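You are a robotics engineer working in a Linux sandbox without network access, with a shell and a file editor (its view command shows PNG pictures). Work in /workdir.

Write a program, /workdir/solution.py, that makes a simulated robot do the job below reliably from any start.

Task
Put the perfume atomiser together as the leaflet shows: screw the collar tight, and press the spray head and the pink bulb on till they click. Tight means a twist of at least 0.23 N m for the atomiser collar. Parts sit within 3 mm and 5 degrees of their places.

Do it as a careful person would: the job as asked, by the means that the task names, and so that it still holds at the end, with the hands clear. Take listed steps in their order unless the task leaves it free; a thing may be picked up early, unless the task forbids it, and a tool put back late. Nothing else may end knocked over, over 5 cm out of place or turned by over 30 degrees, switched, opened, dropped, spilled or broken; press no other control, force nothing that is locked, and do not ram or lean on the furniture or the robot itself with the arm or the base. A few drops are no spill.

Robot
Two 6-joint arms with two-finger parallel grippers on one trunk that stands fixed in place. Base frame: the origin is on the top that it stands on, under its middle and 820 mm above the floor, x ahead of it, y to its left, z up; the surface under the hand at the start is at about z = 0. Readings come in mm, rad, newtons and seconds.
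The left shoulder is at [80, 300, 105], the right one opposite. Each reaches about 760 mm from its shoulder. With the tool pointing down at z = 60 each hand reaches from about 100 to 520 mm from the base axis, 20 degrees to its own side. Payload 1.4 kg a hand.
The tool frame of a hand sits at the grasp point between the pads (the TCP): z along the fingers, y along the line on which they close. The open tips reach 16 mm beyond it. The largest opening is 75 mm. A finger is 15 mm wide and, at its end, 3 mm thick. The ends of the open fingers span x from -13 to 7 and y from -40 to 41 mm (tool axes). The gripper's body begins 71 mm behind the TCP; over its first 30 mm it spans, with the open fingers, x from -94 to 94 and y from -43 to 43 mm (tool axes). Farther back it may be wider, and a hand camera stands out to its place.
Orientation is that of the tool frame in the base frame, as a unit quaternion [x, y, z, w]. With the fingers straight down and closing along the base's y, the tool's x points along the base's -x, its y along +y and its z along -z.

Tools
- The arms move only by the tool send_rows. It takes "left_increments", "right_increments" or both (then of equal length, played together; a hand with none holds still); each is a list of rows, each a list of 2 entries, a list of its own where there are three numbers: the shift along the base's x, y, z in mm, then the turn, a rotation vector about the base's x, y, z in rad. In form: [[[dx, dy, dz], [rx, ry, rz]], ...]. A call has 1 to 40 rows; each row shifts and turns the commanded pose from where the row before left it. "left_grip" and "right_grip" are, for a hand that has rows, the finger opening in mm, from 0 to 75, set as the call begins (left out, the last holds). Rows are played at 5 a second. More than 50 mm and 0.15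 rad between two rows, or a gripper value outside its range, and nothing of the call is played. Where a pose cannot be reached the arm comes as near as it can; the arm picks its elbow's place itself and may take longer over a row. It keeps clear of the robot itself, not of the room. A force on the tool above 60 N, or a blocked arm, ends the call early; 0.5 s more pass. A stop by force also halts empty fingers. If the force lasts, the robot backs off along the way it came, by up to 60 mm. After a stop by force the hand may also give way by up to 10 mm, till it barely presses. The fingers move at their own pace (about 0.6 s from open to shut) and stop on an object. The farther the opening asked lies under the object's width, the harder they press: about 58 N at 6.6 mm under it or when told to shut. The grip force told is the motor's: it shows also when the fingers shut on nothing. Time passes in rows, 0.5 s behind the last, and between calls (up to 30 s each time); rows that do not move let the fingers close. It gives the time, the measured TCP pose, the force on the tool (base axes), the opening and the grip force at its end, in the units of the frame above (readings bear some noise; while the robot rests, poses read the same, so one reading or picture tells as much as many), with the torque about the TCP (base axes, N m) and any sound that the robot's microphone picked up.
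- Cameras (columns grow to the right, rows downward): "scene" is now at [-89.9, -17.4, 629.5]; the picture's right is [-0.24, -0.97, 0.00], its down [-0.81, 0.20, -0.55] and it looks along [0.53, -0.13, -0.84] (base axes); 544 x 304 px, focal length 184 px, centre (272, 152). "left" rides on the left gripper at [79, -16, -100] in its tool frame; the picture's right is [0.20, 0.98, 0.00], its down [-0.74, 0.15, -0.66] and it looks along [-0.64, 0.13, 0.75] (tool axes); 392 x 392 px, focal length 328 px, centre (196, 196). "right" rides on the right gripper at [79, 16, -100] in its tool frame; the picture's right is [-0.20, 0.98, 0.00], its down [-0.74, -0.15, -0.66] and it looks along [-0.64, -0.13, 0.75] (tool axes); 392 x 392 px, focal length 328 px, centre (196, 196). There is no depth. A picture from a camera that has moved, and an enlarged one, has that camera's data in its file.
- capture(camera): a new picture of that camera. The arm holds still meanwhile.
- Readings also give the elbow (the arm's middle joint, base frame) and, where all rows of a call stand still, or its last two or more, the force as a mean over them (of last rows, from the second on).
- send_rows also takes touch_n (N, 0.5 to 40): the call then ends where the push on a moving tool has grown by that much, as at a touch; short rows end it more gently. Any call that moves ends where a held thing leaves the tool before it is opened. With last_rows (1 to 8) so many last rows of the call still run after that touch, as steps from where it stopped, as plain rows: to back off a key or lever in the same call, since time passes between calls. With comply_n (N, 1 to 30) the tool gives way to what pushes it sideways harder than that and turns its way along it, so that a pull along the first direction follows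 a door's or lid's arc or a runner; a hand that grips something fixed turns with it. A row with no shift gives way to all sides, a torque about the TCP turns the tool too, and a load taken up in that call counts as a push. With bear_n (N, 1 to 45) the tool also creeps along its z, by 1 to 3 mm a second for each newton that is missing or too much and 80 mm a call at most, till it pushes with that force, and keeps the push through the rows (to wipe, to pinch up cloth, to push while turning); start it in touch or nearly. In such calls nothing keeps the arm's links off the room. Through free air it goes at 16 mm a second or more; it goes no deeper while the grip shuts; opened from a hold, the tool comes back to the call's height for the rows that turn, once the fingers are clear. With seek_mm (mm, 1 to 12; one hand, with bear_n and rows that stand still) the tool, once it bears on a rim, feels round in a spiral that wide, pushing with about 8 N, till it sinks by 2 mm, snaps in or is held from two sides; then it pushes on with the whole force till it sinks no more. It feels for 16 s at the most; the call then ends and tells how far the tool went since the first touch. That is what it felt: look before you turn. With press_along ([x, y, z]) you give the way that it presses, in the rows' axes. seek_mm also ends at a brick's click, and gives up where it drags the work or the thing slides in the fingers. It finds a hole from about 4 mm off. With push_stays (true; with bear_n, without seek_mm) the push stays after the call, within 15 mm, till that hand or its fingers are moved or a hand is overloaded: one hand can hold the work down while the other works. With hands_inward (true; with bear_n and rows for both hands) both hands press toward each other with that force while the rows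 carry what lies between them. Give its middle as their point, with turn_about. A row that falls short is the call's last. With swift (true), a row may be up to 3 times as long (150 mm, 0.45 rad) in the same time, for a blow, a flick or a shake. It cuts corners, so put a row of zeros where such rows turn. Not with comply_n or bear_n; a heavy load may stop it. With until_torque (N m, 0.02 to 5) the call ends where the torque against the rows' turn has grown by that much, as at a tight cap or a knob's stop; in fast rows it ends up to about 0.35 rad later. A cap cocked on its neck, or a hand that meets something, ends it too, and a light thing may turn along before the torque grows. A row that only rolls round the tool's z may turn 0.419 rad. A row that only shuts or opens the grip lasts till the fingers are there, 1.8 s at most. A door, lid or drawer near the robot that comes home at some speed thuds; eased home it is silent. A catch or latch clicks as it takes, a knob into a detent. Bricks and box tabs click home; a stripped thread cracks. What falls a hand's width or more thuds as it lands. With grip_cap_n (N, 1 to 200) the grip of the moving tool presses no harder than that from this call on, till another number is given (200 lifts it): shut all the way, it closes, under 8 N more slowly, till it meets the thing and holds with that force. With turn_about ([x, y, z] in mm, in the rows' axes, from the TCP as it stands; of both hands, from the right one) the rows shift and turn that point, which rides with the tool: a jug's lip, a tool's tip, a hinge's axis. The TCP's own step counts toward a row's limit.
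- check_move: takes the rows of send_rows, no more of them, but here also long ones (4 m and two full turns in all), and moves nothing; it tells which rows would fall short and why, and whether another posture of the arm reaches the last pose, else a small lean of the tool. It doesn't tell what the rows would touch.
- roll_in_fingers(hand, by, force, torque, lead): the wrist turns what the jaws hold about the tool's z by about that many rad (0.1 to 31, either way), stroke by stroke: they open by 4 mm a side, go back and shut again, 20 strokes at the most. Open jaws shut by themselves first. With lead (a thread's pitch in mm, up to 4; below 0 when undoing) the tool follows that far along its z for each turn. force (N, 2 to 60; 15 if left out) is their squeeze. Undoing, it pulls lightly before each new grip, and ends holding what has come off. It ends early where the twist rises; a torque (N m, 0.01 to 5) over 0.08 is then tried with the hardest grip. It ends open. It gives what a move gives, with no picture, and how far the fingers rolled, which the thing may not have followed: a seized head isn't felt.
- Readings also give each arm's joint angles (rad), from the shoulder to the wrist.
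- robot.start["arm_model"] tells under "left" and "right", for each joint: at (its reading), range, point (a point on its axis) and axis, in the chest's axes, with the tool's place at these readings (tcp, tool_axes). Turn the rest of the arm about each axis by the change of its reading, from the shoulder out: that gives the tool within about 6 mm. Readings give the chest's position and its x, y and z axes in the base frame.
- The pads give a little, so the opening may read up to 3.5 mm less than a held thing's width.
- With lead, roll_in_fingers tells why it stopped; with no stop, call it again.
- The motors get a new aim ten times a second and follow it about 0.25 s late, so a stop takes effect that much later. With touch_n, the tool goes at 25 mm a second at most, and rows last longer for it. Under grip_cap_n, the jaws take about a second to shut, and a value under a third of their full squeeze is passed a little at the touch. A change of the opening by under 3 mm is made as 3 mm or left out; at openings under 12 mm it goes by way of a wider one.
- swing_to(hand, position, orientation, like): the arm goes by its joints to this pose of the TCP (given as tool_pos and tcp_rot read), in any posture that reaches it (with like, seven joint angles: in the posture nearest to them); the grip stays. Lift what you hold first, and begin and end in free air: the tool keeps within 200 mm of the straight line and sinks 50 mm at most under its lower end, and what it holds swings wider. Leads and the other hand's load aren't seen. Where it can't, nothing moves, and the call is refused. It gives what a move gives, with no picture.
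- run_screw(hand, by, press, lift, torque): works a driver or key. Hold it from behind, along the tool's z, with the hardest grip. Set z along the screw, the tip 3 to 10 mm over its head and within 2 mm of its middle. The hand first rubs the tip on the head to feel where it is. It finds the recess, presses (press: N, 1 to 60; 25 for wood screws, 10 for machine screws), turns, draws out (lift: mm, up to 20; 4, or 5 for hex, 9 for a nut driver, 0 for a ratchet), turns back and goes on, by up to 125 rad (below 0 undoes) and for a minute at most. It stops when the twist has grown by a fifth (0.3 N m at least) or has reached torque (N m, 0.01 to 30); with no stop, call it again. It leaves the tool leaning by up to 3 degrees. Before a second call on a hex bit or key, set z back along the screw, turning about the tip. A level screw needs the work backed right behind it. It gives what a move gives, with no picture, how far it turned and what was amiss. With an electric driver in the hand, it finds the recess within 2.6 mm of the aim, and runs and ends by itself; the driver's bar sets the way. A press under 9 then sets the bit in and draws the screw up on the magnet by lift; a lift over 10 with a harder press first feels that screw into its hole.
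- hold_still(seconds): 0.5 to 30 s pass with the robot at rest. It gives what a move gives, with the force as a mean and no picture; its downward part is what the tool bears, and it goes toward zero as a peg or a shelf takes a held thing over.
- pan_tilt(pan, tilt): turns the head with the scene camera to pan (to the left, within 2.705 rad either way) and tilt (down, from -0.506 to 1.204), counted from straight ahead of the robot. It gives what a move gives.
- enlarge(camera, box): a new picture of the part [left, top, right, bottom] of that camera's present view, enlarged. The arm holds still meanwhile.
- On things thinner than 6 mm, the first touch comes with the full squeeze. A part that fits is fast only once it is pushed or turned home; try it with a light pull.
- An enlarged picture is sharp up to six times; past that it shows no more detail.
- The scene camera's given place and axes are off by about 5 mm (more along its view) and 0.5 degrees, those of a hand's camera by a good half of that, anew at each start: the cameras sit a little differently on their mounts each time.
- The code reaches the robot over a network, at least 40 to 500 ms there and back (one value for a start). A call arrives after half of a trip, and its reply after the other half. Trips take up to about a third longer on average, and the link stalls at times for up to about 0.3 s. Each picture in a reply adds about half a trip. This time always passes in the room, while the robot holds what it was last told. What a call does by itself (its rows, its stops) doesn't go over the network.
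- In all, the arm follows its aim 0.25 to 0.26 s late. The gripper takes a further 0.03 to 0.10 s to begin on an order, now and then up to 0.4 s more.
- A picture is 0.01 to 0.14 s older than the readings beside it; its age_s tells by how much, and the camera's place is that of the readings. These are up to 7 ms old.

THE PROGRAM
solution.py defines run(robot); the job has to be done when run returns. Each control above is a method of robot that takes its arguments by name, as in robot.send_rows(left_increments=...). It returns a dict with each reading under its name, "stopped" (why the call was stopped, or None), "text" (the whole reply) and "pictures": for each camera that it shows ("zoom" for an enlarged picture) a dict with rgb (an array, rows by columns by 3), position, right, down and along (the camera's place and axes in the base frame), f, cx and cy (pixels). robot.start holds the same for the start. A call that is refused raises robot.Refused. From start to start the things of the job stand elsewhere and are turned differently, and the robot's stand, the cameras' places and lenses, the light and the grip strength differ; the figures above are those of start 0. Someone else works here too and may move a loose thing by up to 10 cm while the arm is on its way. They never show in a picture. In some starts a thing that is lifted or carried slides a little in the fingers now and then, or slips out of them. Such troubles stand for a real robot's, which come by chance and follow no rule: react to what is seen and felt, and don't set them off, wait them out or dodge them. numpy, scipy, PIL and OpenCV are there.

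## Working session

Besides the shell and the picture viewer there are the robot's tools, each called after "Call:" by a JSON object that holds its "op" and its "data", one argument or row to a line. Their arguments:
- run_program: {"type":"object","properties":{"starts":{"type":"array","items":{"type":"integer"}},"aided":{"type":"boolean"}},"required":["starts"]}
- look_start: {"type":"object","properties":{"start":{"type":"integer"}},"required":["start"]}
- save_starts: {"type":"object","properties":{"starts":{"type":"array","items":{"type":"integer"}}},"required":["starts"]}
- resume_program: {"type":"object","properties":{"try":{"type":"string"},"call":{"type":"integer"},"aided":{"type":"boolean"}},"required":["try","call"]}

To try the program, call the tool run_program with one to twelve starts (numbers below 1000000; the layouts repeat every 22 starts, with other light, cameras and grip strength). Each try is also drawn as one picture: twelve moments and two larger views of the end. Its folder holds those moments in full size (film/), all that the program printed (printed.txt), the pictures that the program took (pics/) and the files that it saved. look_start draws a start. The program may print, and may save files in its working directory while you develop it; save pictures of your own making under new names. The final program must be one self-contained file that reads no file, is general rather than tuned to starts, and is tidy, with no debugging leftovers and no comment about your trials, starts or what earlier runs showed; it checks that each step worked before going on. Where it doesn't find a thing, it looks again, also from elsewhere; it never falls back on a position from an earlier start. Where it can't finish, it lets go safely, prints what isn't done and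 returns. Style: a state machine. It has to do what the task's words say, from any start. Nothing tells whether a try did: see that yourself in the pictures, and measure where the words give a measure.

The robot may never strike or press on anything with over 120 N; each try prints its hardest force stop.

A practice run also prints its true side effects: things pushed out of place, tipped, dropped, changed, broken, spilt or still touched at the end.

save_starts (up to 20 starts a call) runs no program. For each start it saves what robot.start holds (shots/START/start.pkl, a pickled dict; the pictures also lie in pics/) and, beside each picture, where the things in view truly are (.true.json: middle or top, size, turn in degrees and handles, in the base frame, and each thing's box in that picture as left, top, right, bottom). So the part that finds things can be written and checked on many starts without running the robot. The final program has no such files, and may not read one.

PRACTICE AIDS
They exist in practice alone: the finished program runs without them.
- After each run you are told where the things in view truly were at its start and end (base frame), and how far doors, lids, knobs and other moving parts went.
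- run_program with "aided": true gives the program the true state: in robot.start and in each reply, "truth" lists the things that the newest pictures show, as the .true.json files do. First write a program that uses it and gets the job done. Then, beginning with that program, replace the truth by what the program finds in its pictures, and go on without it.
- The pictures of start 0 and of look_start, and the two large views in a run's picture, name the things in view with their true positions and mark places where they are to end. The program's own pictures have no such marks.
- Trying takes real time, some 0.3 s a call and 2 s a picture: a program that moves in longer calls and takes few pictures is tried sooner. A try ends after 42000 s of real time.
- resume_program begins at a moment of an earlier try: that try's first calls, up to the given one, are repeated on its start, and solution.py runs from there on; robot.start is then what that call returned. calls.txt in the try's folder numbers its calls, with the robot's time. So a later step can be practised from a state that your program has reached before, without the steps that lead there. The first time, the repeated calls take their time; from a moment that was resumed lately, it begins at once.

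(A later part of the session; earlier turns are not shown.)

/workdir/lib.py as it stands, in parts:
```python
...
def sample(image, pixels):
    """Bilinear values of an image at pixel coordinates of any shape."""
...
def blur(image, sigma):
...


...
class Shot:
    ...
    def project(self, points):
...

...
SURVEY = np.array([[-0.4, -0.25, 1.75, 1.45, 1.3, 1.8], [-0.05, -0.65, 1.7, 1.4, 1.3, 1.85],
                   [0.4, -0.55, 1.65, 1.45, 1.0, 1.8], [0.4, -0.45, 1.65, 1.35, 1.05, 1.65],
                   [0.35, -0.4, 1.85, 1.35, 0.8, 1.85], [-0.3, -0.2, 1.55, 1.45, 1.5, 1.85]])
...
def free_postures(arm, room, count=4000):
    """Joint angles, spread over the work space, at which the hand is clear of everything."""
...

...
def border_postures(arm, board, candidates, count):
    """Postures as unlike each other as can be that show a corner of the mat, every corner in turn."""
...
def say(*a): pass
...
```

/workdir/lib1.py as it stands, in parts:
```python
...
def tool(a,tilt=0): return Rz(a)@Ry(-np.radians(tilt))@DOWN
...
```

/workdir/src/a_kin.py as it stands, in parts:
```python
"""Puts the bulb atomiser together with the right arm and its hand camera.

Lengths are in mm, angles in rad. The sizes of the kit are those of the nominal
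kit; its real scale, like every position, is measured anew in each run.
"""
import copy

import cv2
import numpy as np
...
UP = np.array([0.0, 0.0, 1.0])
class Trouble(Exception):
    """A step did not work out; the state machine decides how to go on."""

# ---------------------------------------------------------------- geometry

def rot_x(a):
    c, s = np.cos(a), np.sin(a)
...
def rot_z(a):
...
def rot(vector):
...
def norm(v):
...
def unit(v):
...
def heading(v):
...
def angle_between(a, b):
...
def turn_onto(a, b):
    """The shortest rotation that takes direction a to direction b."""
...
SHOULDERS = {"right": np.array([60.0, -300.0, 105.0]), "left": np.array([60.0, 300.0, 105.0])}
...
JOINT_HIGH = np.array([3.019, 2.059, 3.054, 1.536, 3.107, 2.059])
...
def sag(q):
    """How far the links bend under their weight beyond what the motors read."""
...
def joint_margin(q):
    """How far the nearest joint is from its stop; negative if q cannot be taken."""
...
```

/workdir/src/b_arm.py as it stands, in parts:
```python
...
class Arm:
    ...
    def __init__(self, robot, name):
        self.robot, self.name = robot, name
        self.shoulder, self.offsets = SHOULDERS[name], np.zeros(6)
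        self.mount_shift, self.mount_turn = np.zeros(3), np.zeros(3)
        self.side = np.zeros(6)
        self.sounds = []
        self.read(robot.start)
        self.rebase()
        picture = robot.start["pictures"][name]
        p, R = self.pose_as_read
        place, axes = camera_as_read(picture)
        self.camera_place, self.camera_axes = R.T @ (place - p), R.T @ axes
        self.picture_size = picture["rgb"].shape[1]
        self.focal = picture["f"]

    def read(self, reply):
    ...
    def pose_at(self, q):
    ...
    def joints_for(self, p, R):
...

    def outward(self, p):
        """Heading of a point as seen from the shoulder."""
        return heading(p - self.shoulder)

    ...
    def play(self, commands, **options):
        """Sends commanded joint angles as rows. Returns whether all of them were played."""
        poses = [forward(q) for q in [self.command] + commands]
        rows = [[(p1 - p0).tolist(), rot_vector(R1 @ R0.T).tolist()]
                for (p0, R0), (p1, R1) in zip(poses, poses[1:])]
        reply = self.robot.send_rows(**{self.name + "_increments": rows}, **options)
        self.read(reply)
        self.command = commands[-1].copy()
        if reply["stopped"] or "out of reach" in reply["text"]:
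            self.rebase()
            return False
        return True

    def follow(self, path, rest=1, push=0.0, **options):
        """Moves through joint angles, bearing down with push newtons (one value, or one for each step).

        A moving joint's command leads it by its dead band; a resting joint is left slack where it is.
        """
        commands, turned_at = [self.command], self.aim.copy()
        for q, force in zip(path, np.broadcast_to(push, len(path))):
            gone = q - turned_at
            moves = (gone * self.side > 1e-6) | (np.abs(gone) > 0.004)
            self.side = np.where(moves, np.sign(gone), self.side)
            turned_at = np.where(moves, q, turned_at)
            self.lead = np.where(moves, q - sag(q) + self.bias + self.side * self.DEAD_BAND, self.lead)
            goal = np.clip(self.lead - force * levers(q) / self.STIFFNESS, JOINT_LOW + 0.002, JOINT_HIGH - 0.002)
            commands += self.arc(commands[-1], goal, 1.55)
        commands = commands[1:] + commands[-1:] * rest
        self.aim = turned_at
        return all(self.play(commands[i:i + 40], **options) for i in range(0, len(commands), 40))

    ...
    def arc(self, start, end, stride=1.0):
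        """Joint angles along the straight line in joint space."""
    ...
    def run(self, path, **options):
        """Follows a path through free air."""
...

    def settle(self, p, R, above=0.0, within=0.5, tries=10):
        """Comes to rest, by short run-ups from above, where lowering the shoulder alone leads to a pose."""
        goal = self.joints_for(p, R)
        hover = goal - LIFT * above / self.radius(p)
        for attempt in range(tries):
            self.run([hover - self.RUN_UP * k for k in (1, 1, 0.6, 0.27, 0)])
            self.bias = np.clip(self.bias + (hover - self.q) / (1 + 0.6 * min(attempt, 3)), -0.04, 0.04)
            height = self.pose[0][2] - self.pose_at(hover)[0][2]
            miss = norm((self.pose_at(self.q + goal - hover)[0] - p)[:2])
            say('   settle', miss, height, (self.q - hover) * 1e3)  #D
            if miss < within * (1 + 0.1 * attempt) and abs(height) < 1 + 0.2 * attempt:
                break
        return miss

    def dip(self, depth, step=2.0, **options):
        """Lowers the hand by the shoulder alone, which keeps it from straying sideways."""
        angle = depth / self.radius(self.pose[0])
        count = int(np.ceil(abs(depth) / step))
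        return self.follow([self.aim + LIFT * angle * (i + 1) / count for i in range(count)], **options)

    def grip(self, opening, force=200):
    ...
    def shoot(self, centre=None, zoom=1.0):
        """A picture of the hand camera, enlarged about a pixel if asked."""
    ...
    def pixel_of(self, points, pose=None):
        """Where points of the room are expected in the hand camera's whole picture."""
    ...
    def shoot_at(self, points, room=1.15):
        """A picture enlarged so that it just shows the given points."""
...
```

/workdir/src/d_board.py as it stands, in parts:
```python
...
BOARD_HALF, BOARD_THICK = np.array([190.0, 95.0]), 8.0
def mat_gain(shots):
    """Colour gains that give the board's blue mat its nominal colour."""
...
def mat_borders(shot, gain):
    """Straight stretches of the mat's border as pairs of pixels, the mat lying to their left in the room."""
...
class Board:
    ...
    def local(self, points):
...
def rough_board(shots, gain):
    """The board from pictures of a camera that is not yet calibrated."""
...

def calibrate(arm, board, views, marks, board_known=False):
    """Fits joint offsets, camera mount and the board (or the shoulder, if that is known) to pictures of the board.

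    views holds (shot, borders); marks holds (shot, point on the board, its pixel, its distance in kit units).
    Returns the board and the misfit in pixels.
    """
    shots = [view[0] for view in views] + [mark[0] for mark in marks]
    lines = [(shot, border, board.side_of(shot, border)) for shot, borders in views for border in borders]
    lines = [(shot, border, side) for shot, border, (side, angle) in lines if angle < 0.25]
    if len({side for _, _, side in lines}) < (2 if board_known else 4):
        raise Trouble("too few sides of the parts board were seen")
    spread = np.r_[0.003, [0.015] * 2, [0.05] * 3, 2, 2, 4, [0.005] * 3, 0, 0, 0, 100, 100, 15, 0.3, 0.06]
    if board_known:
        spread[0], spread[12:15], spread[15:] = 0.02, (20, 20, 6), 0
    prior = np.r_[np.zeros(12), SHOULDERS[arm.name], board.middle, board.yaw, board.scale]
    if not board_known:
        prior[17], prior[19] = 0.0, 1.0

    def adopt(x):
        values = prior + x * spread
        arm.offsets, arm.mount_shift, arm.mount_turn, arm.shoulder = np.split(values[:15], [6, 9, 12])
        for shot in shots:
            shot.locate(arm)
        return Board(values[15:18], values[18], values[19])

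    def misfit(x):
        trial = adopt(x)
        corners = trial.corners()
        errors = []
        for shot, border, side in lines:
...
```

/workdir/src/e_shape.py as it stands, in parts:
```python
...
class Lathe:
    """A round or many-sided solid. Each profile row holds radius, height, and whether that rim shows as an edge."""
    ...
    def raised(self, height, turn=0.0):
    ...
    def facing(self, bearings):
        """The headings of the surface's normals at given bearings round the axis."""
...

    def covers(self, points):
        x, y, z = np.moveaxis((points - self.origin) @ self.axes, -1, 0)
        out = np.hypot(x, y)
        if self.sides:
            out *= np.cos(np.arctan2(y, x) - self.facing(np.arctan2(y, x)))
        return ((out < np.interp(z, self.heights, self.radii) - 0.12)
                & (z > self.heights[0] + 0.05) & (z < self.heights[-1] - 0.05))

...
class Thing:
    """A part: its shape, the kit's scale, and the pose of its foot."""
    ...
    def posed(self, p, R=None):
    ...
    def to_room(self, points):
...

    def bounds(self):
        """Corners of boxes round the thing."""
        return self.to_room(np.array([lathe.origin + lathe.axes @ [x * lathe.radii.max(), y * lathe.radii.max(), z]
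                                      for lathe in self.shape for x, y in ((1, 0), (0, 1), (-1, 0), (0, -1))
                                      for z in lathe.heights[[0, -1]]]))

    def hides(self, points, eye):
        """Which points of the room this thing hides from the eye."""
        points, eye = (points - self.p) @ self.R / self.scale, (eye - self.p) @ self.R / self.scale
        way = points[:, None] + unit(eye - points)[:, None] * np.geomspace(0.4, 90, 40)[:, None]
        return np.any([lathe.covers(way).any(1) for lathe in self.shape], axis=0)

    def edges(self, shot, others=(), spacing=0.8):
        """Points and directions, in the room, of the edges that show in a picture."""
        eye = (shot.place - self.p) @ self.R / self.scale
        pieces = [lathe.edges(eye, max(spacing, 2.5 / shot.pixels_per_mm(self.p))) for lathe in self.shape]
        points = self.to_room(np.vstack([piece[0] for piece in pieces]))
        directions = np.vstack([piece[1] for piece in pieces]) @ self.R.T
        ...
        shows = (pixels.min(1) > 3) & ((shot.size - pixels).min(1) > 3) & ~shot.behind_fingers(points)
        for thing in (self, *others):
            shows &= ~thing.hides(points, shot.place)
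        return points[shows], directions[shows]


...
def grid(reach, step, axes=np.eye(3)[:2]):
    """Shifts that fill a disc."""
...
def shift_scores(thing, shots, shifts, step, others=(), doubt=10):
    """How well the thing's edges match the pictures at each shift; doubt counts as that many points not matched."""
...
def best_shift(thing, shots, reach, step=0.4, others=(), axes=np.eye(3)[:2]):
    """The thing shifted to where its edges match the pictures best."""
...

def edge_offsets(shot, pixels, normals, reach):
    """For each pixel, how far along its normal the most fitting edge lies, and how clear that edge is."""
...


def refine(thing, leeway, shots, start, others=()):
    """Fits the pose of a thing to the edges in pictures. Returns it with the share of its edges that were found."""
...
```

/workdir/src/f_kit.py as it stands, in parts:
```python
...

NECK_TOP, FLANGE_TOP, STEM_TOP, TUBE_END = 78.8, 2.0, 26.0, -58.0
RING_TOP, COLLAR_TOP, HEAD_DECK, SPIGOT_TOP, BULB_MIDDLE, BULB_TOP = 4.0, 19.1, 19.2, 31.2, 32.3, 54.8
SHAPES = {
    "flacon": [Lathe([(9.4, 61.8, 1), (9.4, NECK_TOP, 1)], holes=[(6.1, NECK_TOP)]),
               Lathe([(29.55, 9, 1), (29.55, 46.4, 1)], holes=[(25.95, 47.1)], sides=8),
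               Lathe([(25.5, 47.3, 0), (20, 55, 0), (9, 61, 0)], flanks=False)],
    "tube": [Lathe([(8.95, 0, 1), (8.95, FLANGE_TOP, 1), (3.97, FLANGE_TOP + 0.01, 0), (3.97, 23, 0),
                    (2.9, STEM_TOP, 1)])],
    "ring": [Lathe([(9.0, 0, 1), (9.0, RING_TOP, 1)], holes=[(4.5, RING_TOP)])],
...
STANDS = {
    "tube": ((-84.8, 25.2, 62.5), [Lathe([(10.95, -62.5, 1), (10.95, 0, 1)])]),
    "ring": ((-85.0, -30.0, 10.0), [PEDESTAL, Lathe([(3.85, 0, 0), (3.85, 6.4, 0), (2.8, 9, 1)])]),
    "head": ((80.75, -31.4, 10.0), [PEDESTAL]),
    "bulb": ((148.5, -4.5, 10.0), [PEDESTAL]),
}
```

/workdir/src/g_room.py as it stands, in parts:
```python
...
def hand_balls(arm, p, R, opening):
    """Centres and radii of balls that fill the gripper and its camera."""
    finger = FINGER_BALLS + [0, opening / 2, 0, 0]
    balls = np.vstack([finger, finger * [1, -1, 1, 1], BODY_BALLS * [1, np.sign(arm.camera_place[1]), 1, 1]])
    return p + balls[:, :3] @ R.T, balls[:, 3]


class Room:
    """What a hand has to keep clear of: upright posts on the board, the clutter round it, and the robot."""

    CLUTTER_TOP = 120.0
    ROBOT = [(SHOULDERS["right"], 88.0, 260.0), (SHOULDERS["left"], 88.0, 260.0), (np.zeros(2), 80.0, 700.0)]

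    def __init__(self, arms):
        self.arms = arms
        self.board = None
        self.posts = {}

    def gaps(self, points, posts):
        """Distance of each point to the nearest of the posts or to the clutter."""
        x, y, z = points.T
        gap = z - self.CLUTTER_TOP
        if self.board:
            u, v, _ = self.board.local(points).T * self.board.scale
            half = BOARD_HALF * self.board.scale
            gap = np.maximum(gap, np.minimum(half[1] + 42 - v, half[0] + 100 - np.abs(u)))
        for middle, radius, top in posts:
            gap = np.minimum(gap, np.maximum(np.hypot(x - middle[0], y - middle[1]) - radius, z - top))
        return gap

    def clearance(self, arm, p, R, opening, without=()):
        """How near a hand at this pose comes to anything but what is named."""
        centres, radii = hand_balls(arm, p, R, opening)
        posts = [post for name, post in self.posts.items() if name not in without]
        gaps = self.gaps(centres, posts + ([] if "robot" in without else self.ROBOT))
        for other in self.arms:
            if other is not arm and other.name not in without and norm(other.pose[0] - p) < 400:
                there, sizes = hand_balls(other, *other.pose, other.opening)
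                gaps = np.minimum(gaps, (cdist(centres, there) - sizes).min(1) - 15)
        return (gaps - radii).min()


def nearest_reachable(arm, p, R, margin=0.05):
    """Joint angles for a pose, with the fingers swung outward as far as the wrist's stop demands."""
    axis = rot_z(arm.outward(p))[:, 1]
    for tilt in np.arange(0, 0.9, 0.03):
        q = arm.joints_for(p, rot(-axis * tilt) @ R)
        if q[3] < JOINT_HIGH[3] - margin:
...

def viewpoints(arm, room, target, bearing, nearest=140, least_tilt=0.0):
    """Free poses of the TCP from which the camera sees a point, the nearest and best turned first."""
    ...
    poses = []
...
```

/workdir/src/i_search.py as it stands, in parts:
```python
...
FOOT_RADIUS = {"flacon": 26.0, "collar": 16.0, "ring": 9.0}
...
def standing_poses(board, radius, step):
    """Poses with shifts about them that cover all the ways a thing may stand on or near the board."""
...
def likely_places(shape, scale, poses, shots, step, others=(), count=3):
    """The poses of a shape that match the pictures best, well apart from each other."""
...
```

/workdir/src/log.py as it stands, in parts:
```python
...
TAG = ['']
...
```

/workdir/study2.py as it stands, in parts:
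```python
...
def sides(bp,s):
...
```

View /workdir/v/a.png

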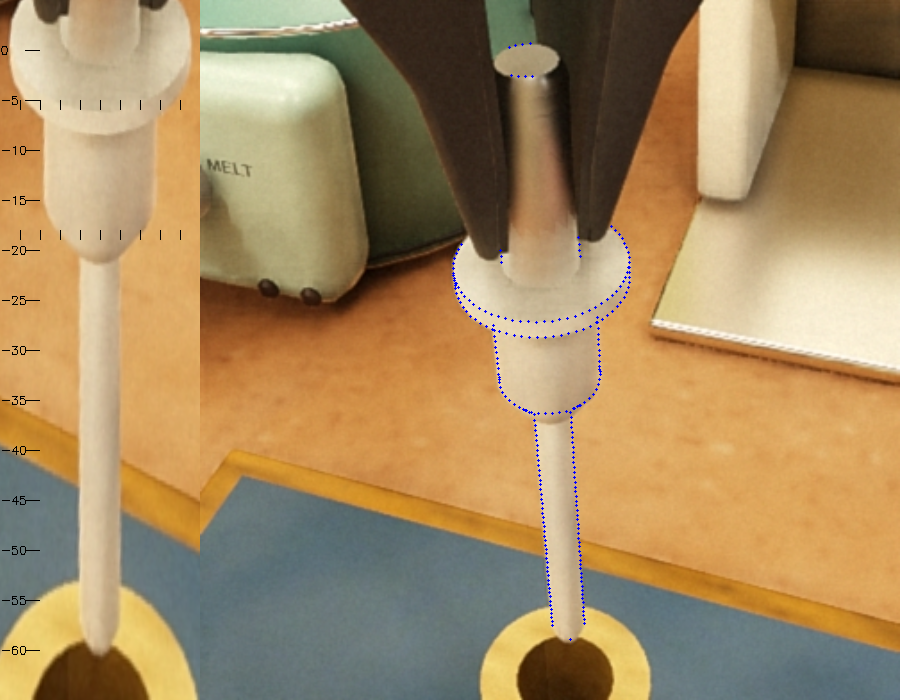

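```bash
cd /workdir && mkdir -p old && cp -r src old/src_ctx3 && cp devlib.py dev[0-9].py old/ && python3 - <<'E'
import re
def sub(f,a,b,n=1):
    s=open(f).read(); assert a in s,(f,a); open(f,'w').write(s.replace(a,b) if n==0 else s.replace(a,b,n))
sub('src/a_kin.py','''"""Puts the bulb atomiser together with the right arm and its hand camera.

''','''"""Puts the bulb atomiser together: dip tube, sealing ring, collar, spray head, bulb.

The right arm does the work, guided by its hand camera; the left one holds the flacon for the last twist.
''')
sub('src/a_kin.py','''

# ---------------------------------------------------------------- geometry''','''

class Missing(Trouble):
    """A thing is not where it was last seen."""

    def __init__(self, name):
        super().__init__("the %s is not where it was expected" % name)
        self.name = name


# ---------------------------------------------------------------- geometry''')
f='src/b_arm.py'
sub(f,"        self.sounds = []\n","        self.sounds = []\n        self.held = None\n")
sub(f,"        self.read(reply)\n        self.command = commands[-1].copy()\n","        self.read(reply)\n        self.sounds += [str(reply[\"heard\"])] if reply.get(\"heard\") else []\n        if reply.get('heard') or reply['stopped']: say('EVENT', reply.get('heard'), reply['stopped'])  #D\n        self.command = commands[-1].copy()\n")
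sub(f,'''    def outward(self, p):''','''    def joints_near(self, p, R, margin=0.05):
        """Joint angles for a pose, with the fingers swung outward as far as the wrist's stop demands."""
        axis = rot_z(self.outward(p))[:, 1]
        for tilt in np.arange(0, 0.9, 0.03):
            q = self.joints_for(p, rot(-axis * tilt) @ R)
            if q[3] < JOINT_HIGH[3] - margin:
                break
        return q

    def hold(self, thing):
        """Notes that a thing of the room now rides with the tool."""
        p, R = self.pose
        self.held = thing.posed((thing.p - p) @ R, R.T @ thing.R)

    @property
    def load(self):
        """The held thing, in the room."""
        p, R = self.pose
        return self.held.posed(p + R @ self.held.p, R @ self.held.R)

    def pose_to_bring(self, height, p, R):
        """The pose of the tool, turned about like R, that sets the held thing upright with that height at p."""
        R = turn_onto(R @ self.held.axis, UP) @ R
        return p - R @ self.held.point(height), R

    def outward(self, p):''')
sub(f,'''    def settle(self''','''    def rise(self, height):
        p, R = self.aimed_pose
        self.run([self.joints_near(p + UP * z, R, 0.02) for z in np.linspace(0, height, int(height / 6) + 2)[1:]])

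    def turn(self, pivot, angle, step=0.12, **options):
        """Turns the hand about the vertical through a point given in the tool's frame."""
        p, R = self.aimed_pose
        turns = [rot_z(a) for a in np.linspace(0, angle, int(abs(angle) / step) + 2)[1:]]
        self.run([self.joints_for(p + (R - turn @ R) @ pivot, turn @ R) for turn in turns], **options)

    def settle(self''')
sub(f,'''        count = int(np.ceil(abs(depth) / step))
''','''        count = int(np.ceil(abs(depth) / step))
        self.lead = self.aim - sag(self.aim) + self.bias + 0.5 * self.side * self.DEAD_BAND
''')
sub(f,"        A moving joint's command leads it by its dead band; a resting joint is left slack where it is.\n","        Each joint's command leads it by its dead band, on the side to which it last moved.\n")
f='src/e_shape.py'
s=open(f).read(); a=s.index('    def bounds(self)'); b=s.index('    def hides(')
s=s[:a]+'''    def bounds(self, lowest=-np.inf):
        """Points round the thing, from a height upward."""
        points = np.vstack([lathe.bounds() for lathe in self.shape])
        return self.to_room(points[points[:, 2] >= lowest])

    def posts(self):
        """Upright posts (x, y, radius, top) that enclose the thing."""
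        clouds = [self.to_room(lathe.bounds()) for lathe in self.shape]
        middles = [(cloud.min(0) + cloud.max(0))[:2] / 2 for cloud in clouds]
        return np.array([(*middle, norm(cloud[:, :2] - middle).max(), cloud[:, 2].max())
                         for middle, cloud in zip(middles, clouds)])

'''+s[b:]
s=s.replace('''    def covers(self, points):''','''    def bounds(self):
        a = np.arange(0.5, 8) * np.pi / 4
        ring = np.c_[np.cos(a), np.sin(a), 0 * a] / np.cos(a - self.facing(a))[:, None]
        return self.origin + np.vstack([ring * r + UP * z for r, z in zip(self.radii, self.heights)]) @ self.axes.T

    def covers(self, points):''')
s=s.replace('''        for thing in (self, *others):
            shows &= ~thing.hides(points, shot.place)
''','''        for thing in (self, *others):
            shows[shows] = ~thing.hides(points[shows], shot.place)
''')
s=s.replace('''def edge_offsets(''','''def best_spin(thing, shots, reach, others=()):
    """The thing turned about its axis to where its edges match the pictures best."""
    trials = [thing.posed(thing.p, thing.R @ rot_z(a)) for a in np.linspace(-reach, reach, 2 * int(reach / 0.05) + 1)]
    return max(trials, key=lambda trial: shift_scores(trial, shots, grid(0.8, 0.4), 0.5, others).max())


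def edge_offsets(''')
s+='''

def match(thing, shots, reach, rise=1.0, tilt=0.002, spin=0.0, others=()):
    """Looks for a standing thing round its expected pose. Returns it as found, and the share of its edges seen."""
    start = best_shift(thing, shots, reach, max(0.4, reach / 25), others)
    if spin:
        start = best_shift(best_spin(start, shots, spin, others), shots, 2.5, 0.4, others)
    return refine(start, start.leeway([4, 4, rise], [tilt, tilt, min(spin, 0.1)]), shots, start, others)
'''
open(f,'w').write(s)
f='src/f_kit.py'
sub(f,"TUBE_END = 78.8, 2.0, 26.0, -58.0","TUBE_END = 78.8, 2.0, 26.0, -58.5")
sub(f,"                    (2.9, STEM_TOP, 1)])],","                    (2.9, STEM_TOP, 1)]),\n             Lathe([(1.2, TUBE_END, 1), (2.0, -56, 0), (2.0, -18.01, 0), (2.6, -18, 0), (5.45, -14, 0), (5.45, 0, 0)])],")
open(f,'a').write('''SEATS = {"tube": NECK_TOP, "ring": NECK_TOP + FLANGE_TOP, "collar": 68.0, "head": 93.0, "bulb": 93.0 + HEAD_DECK}
NOZZLE_OVER_LABEL = np.pi / 2

# How a thing is gripped: height and width there, how far down the fingers, squeeze, and tilts of the tool to choose from.
Grip = namedtuple("Grip", "height width reach force tilts")
GRIPS = {
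    "flacon": Grip(72.0, 18.8, 9.0, 40, (0.0,)),
    "tube": Grip(16.5, 7.9, 5.0, 25, (0.3, 0.15)),
    "ring": Grip(2.0, 18.0, 12.0, 10, (0.0,)),
    "collar": Grip(11.0, 32.2, 9.0, 200, (0.0,)),
    "head": Grip(11.0, 17.8, 8.0, 200, (0.2, 0.1, 0.0, -0.15, -0.3)),
    "bulb": Grip(BULB_MIDDLE, 38.0, 5.0, 200, (0.3, 0.15)),
}

# Heights of the mouth of a part, and of the tip on the flacon that the mouth has to pass.
MOUTHS = {"tube": TUBE_END, "ring": 0.0, "collar": 17.0, "head": 0.0, "bulb": 0.0}
TIPS = {"tube": NECK_TOP, "ring": NECK_TOP + STEM_TOP, "collar": NECK_TOP + STEM_TOP, "head": NECK_TOP + STEM_TOP,
        "bulb": SEATS["head"] + SPIGOT_TOP}


def assembly(seats):
    """The shape of the flacon with parts on it at the given heights. Its x axis points through the label."""
    return SHAPES["flacon"] + [lathe.raised(z, NOZZLE_OVER_LABEL) for name, z in seats.items() for lathe in SHAPES[name]]
''')
sub('src/a_kin.py','import copy\n','import copy\nfrom collections import Counter, namedtuple\n')
f='src/g_room.py'
s=open(f).read(); a=s.index('class Room'); b=s.index('def viewpoints')
s=s[:a]+'''class Room:
    """What a hand has to keep clear of: upright posts on the board, the clutter round it, and the robot."""

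    CLUTTER_TOP = 120.0
    ROBOT = np.array([(*SHOULDERS["right"][:2], 88, 260), (*SHOULDERS["left"][:2], 88, 260), (0, 0, 80, 700)])

    def __init__(self, arms):
        self.arms = arms
        self.board = None
        self.posts = {"robot": self.ROBOT}

    def gaps(self, points, without=()):
        """Distance of each point to the nearest post or to the clutter."""
        gap = points[:, 2] - self.CLUTTER_TOP
        if self.board:
            u, v, _ = self.board.local(points).T * self.board.scale
            half = BOARD_HALF * self.board.scale
            gap = np.maximum(gap, np.minimum(half[1] + 42 - v, half[0] + 100 - np.abs(u)))
        posts = [posts for name, posts in self.posts.items() if name not in without]
        if posts:
            posts = np.vstack(posts)
            beside, above = cdist(points[:, :2], posts[:, :2]) - posts[:, 2], points[:, 2:] - posts[:, 3]
            gap = np.minimum(gap, np.maximum(beside, above).min(1))
        return gap

    def clearance(self, arm, p, R, opening, without=()):
        """How near a hand at this pose, with what it holds, comes to anything but what is named."""
        centres, radii = hand_balls(arm, p, R, opening)
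        gaps = self.gaps(centres, without)
        for other in self.arms:
            if other is not arm and "hands" not in without and norm(other.pose[0] - p) < 400:
                there, sizes = hand_balls(other, *other.pose, other.opening)
                gaps = np.minimum(gaps, (cdist(centres, there) - sizes).min(1) - 15)
        return (gaps - radii).min()

    def ease(self, arm, poses, opening, without=()):
        """How freely a hand can take poses, from 12 (with room to spare) to below 0 (not at all)."""
        ease = min(12.0, *[120 * (joint_margin(arm.joints_for(*pose)) - 0.035) for pose in poses])
        return ease if ease < 0 else min(ease, *[self.clearance(arm, *pose, opening, without) for pose in poses])


def travel(arm, room, p, R):
    """Goes up, across above everything, and down to a pose."""
    p0, R0 = arm.aimed_pose
    goal = arm.joints_for(p, R)
    if joint_margin(goal) < 0:
        raise Trouble("a pose is out of reach")

    def column(q, foot, frame, level):
        heights = np.linspace(foot[2], level, max(0, int(np.ceil((level - foot[2]) / 20))) + 1)[1:]
        return [q] + [arm.joints_near(np.r_[foot[:2], z], frame) for z in heights]

    tallest = max([posts[:, 3].max() for name, posts in room.posts.items() if name != "robot"], default=0)
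    for level in np.arange(tallest + 28, 300, 10.0):
        rise, sink = column(arm.aim, p0, R0, level), column(goal, p, R, level)[::-1]
        if np.isnan(rise + sink).any():
            break
        across = arm.arc(rise[-1], sink[0], 0.5)
        if all(room.clearance(arm, *arm.pose_at(q), arm.opening, ["robot"]) > 9 for q in across):
            stops = rise + sink
            return arm.run([q for a, b in zip(stops, stops[1:]) for q in arm.arc(a, b)])
    raise Trouble("no free way for the hand")


'''+s[b:]
s=s.replace('''    """Centres and radii of balls that fill the gripper and its camera."""''','''    """Centres and radii of balls that fill the gripper, its camera and what it holds."""''')
s=s.replace('''    return p + balls[:, :3] @ R.T, balls[:, 3]''','''    if arm.held:
        balls = np.vstack([balls, np.pad(arm.held.bounds(), ((0, 0), (0, 1)))])
    return p + balls[:, :3] @ R.T, balls[:, 3]''')
open(f,'w').write(s)
f='src/d_board.py'
sub(f,'''def calibrate(arm, board, views, marks, board_known=False):
    """Fits joint offsets, camera mount and the board (or the shoulder, if that is known) to pictures of the board.
''','''def calibrate(arm, board, views, marks=(), known=None):
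    """Fits the arm (joint offsets, camera mount) and the board to pictures; one of the two may be known.
''')
sub(f,"(2 if board_known else 4)","(2 if known else 4)")
sub(f,'''    if board_known:
        spread[0], spread[12:15], spread[15:] = 0.02, (20, 20, 6), 0
    prior = np.r_[np.zeros(12), SHOULDERS[arm.name], board.middle, board.yaw, board.scale]
    if not board_known:
        prior[17], prior[19] = 0.0, 1.0
''','''    prior = np.r_[np.zeros(12), SHOULDERS[arm.name], board.middle, board.yaw, board.scale]
    if known == "board":
        spread[0], spread[12:15], spread[15:] = 0.02, (20, 20, 6), 0
    elif known == "arm":
        prior[:12], spread[:12], spread[[17, 19]] = np.r_[arm.offsets, arm.mount_shift, arm.mount_turn], 0, 0
    else:
        prior[17], prior[19] = 0.0, 1.0
''')
E
cat >> src/i_search.py <<'E'


def label_scores(flacon, shots):
    """For each facet of the flacon, how much it looks like the label; NaN if no picture faces it."""
    y, z = np.meshgrid(np.arange(-12, 12.1, 0.25), np.arange(18, 38.1, 0.25))
    scores = np.full(8, np.nan)
    for shot in shots:
        for k in range(8):
            turn = rot_z(k * np.pi / 4)
            points = flacon.to_room(np.stack([29.6 + 0 * y, y, z], -1) @ turn.T)
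            if (flacon.R @ turn)[:, 0] @ unit((shot.place - points[40, 48]) * [1, 1, 0]) > 0.6:
                patch = sample(np.log(shot.rgb.sum(2) + 60), shot.project(points))
                strokes = np.clip(blur(patch, 4) - blur(patch, 1), 0, None)[:, 12:-12].mean(1)
                score = strokes[30:47].mean() - max(strokes[18:27].mean(), strokes[52:61].mean())
                scores[k] = np.fmax(scores[k], 100 * score)
    return scores
E
cat > src/j_scene.py <<'E'


# ------------------------------------------------------------------- scene

SEEN = 0.42
MARKS = {"head": 16.0, "ring": 3.0, "tube": 8.0}
SPINS = {"flacon": np.pi / 8, "head": 0.3}


class Scene:
    """What is known of the board and the parts, and the looking that keeps it up to date."""

    def __init__(self, arm, room):
        self.arm, self.room = arm, room
        self.board = None
        self.things = {}
        self.seats = {}
        self.searches = 0

    @property
    def flacon(self):
        return self.things["flacon"]

    def note(self, name, thing):
        self.things[name] = thing
        self.room.posts[name] = thing.posts()
        return thing

    def forget(self, name):
        self.things.pop(name, None)
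        self.room.posts.pop(name, None)

    def note_seat(self, name, height):
        """Counts a part as being on the flacon at a height, or as off it if that is None."""
        self.seats = {part: z for part, z in {**self.seats, name: height}.items() if z is not None}
        self.note("flacon", Thing(assembly(self.seats), self.board.scale, self.flacon.p, self.flacon.R))

    def note_board(self, board):
        self.board = board
        for name, (place, stand) in STANDS.items():
            self.room.posts[name + " stand"] = Thing(stand, board.scale, board.point(*place)).posts()

    def on_stand(self, name):
        place, stand = STANDS[name]
        return Thing(SHAPES[name] + stand, self.board.scale, self.board.point(*place), rot_z(self.board.yaw))

    def on_flacon(self, name, height=None):
        foot = self.flacon.point(self.seats[name] if height is None else height)
        return Thing(SHAPES[name], self.board.scale, foot, self.flacon.R @ rot_z(NOZZLE_OVER_LABEL))

    def without(self, name):
        """The flacon with all that is on it but one part."""
        seats = {part: z for part, z in self.seats.items() if part != name}
        return Thing(assembly(seats), self.board.scale, self.flacon.p, self.flacon.R)

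    def keep_high(self):
        """Keeps the hand above all that may stand on the board while a thing's place is not known."""
        top = Thing(assembly(self.seats), self.board.scale, self.board.middle).posts()[:, 3].max()
        self.room.posts["unknown"] = np.array([[*self.board.middle[:2], 500, max(top, self.board.point(0, 0, 92)[2])]])

    def look_at(self, points, turn, nearest=140, least_tilt=0.0):
        """Goes to take a close picture of points, from about that turn off the line from the shoulder."""
        middle = (points.min(0) + points.max(0)) / 2
        for pose in viewpoints(self.arm, self.room, middle, self.arm.outward(middle) + turn, nearest, least_tilt):
            pixels = self.arm.pixel_of(points, pose) / self.arm.picture_size
            if np.abs(pixels - 0.5).max() < 0.48:
                travel(self.arm, self.room, *pose)
                return self.arm.shoot_at(points, 1.3)
        raise Trouble("there is no place to look from")

    def survey(self):
        """Finds the board, and calibrates the arm on its borders and on the parts on its stands."""
        arm, room, shots = self.arm, self.room, []
        TAG[0] = 'survey'  #D
        for count, q in enumerate(SURVEY, 1):
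            travel(arm, room, *arm.pose_at(q))
            shots.append(arm.shoot())
            try:
                if count >= 3:
                    gain = mat_gain(shots)
                    board = rough_board(shots, gain)
                    break
            except Trouble:
                if count == len(SURVEY):
                    raise
        for q in border_postures(arm, board, free_postures(arm, room), 7):
            travel(arm, room, *arm.pose_at(q))
            shots.append(arm.shoot())
        views = [(shot, mat_borders(shot, gain)) for shot in shots]
        self.board, misfit = calibrate(arm, board, views)
        say('cal1', self.board.middle, np.degrees(self.board.yaw), '%.3f' % self.board.scale, misfit, arm.offsets * 1e3, arm.mount_shift)  #D
        if misfit > 1.5:
            raise Trouble("the board's borders do not fit the pictures")
        room.board = self.board
        self.keep_high()
        marks = [mark for name in MARKS for turn in (-0.9, 0.9) for mark in self.mark(name, turn)]
        room.board, misfit = calibrate(arm, self.board, views, marks)
        self.note_board(room.board)
        say('cal2', self.board.middle, np.degrees(self.board.yaw), '%.3f' % self.board.scale, misfit, arm.offsets * 1e3, arm.mount_shift)  #D
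        return shots

    def mark(self, name, turn):
        """Yields a calibration mark from a close picture of a part on its stand, if it is there."""
        TAG[0] = 'mark'  #D
        thing = self.on_stand(name)
        shot = self.look_at(thing.bounds(-15), turn)
        fitted, share = refine(thing, thing.leeway(5.0), [shot], best_shift(thing, [shot], 6))
        say('   mark', name, share, fitted.p - thing.p)  #D
        if share > 0.55:
            point = fitted.point(MARKS[name])
            yield (shot, np.add(STANDS[name][0], UP * MARKS[name]), shot.project(point),
                   norm(point - shot.place) / thing.scale)

    def calibrate_helper(self, arm):
        """Calibrates the other arm on the known board, and ties it to the flacon."""
        TAG[0] = 'left'  #D
        middle, shots = self.flacon.point(50), []
        for turn, tilt in ((-0.6, 0.15), (0.6, 0.3), (0.0, 0.0), (0.0, 0.65)):
            for pose in viewpoints(arm, self.room, middle, arm.outward(middle) + turn, 220, tilt):
                travel(arm, self.room, *pose)
                shots.append(arm.shoot())
                break
        gain = mat_gain(shots)
        misfit = calibrate(arm, self.board, [(shot, mat_borders(shot, gain)) for shot in shots], known="board")[1]
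        found, share = match(self.flacon, shots, 25, rise=6.0)
        say('left cal', misfit, arm.offsets * 1e3, arm.shoulder, found.p - self.flacon.p, share)  #D
        if misfit > 2.0 or share < SEEN:
            raise Missing("flacon")
        arm.shoulder = arm.shoulder + self.flacon.p - found.p

    def overview(self):
        """New pictures of the whole work place, from other sides each time, and the board's place from them."""
        TAG[0] = 'overview'  #D
        self.searches += 1
        shots = []
        for i, (u, v) in enumerate(((-170, -70), (-170, 70), (0, 70), (0, -70), (170, -70), (170, 70))):
            point = self.board.point(u, v, 20)
            bearing = self.arm.outward(point) + 1.1 * (-1) ** (i + self.searches)
            for pose in viewpoints(self.arm, self.room, point, bearing, 280):
                travel(self.arm, self.room, *pose)
                shots.append(self.arm.shoot())
                break
        gain = mat_gain(shots)
        board, misfit = calibrate(self.arm, self.board, [(shot, mat_borders(shot, gain)) for shot in shots], known="arm")
        say('board again', board.middle - self.board.middle, board.yaw - self.board.yaw, misfit)  #D
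        if misfit < 2.0:
            self.note_board(board)
        return shots

    def candidates(self, name, shots):
        """Where a thing may be, the likeliest first."""
        if name in STANDS:
            yield self.on_stand(name)
        if name in FOOT_RADIUS:
            spins = np.arange(3) * np.pi / 12 if name == "flacon" else [0.0]
            poses = [(p, R @ rot_z(spin), shifts)
                     for p, R, shifts in standing_poses(self.board, FOOT_RADIUS[name], 2.0) for spin in spins]
            shape = assembly(self.seats) if name == "flacon" else SHAPES[name]
            yield from likely_places(shape, self.board.scale, poses, shots, 2.0)

    def inspect(self, name, thing):
        """Fits a thing to close pictures from two sides. Returns it, or None if it is not there."""
        TAG[0] = 'inspect ' + name  #D
        shots = [self.look_at(thing.bounds(-15), turn) for turn in (0.8, -0.8)]
        found, share = match(thing, shots, 8, tilt=0.1, spin=SPINS.get(name, 0.0))
        if angle_between(found.axis, UP) < 0.07:
            upright = found.posed(found.p, turn_onto(found.axis, UP) @ found.R)
            found, share = match(upright, shots, 4, spin=SPINS.get(name, 0.0) / 4)
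        say('inspect', name, found.p, found.p - thing.p, found.axis, share)  #D
        return found if share > SEEN else None

    def find(self, name, shots=None):
        """Searches the work place for a thing, in the given pictures first and then in new ones."""
        self.keep_high()
        for _ in range(3):
            for thing in self.candidates(name, shots or self.overview()):
                found = self.inspect(name, thing)
                if found:
                    del self.room.posts["unknown"]
                    return self.note(name, found)
            shots = None
        raise Trouble("the %s was not found" % name)

    def confirm(self, name, reach=9.0, rise=0.5, lowest=-15.0):
        """Fits a thing to one picture from where the hand is. Returns the picture."""
        TAG[0] = 'see ' + name  #D
        thing = self.things[name]
        shot = self.arm.shoot_at(np.vstack([thing.bounds(lowest) + shift for shift in grid(reach / 2, reach / 2)]), 1.1)
        others = [self.arm.load] if self.arm.held else []
        found, share = match(thing, [shot], reach, rise, spin=SPINS.get(name, 0.0), others=others)
        say('see', name, found.p, found.p - thing.p, 'yaw %.1f' % np.degrees(heading(found.R[:, 0])), share)  #D
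        if share < SEEN:
            raise Missing(name)
        self.note(name, found)
        return shot

    def see_part(self, name, shot):
        """Fits a part that is on the flacon to a picture by itself."""
        part, others = self.on_flacon(name), [self.without(name)] + ([self.arm.load] if self.arm.held else [])
        return refine(part, part.leeway([0.4, 0.4, 0.1], [0.002, 0.002, 0.05]), [shot], part, others)[0]

    def see_seat(self, name, shots, highest):
        """Looks for a part along the flacon's axis. Returns it with its height there."""
        part, others = self.on_flacon(name, SEATS[name]), [self.without(name)]
        shifts = np.array([shift + UP * z for z in np.arange(-3, highest, 0.4) for shift in grid(0.5, 0.5)])
        part = part.posed(part.p + shifts[shift_scores(part, shots, shifts, 0.4, others).argmax()] * UP)
        start = best_spin(part, shots, SPINS[name], others) if name in SPINS else part
        part, share = refine(start, start.leeway([0.15, 0.15, 2], [0.002, 0.002, 0.05]), shots, start, others)
        height = (part.p - self.flacon.p)[2] / part.scale
        say('seat', name, height - SEATS[name], share)  #D
        if share < SEEN:
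            raise Missing(name)
        return part, height

    def see_held(self, name):
        """Measures how the held part sits in the fingers."""
        TAG[0] = 'held ' + name  #D
        arm = self.arm
        thing, (p, R) = arm.load, arm.pose
        axes = turn_onto(-R[:, 2], thing.axis) @ R
        shots = [arm.shoot_at(thing.bounds(), 1.35)]
        start = best_shift(thing, shots, 4, axes=axes.T[:2])
        start = best_spin(start, shots, SPINS[name]) if name in SPINS else start
        leeway = thing.leeway([1.5, 0.7, 1.5], [0.01, 0.05, 0.2], axes, thing.point(GRIPS[name].height))
        found, share = refine(thing, leeway, shots, start)
        was = arm.held  #D
        arm.hold(found)
        say('held', name, arm.held.p, arm.held.p - was.p, 'axis', arm.held.axis[:2] * 100, (arm.held.axis - was.axis)[:2] * 100, share)  #D
        if share < 0.3:
            raise Trouble("the %s does not sit right in the fingers" % name)
E
git init -q 2>/dev/null; rm -f src/j_job.py; echo ok
```

```text
ok
```

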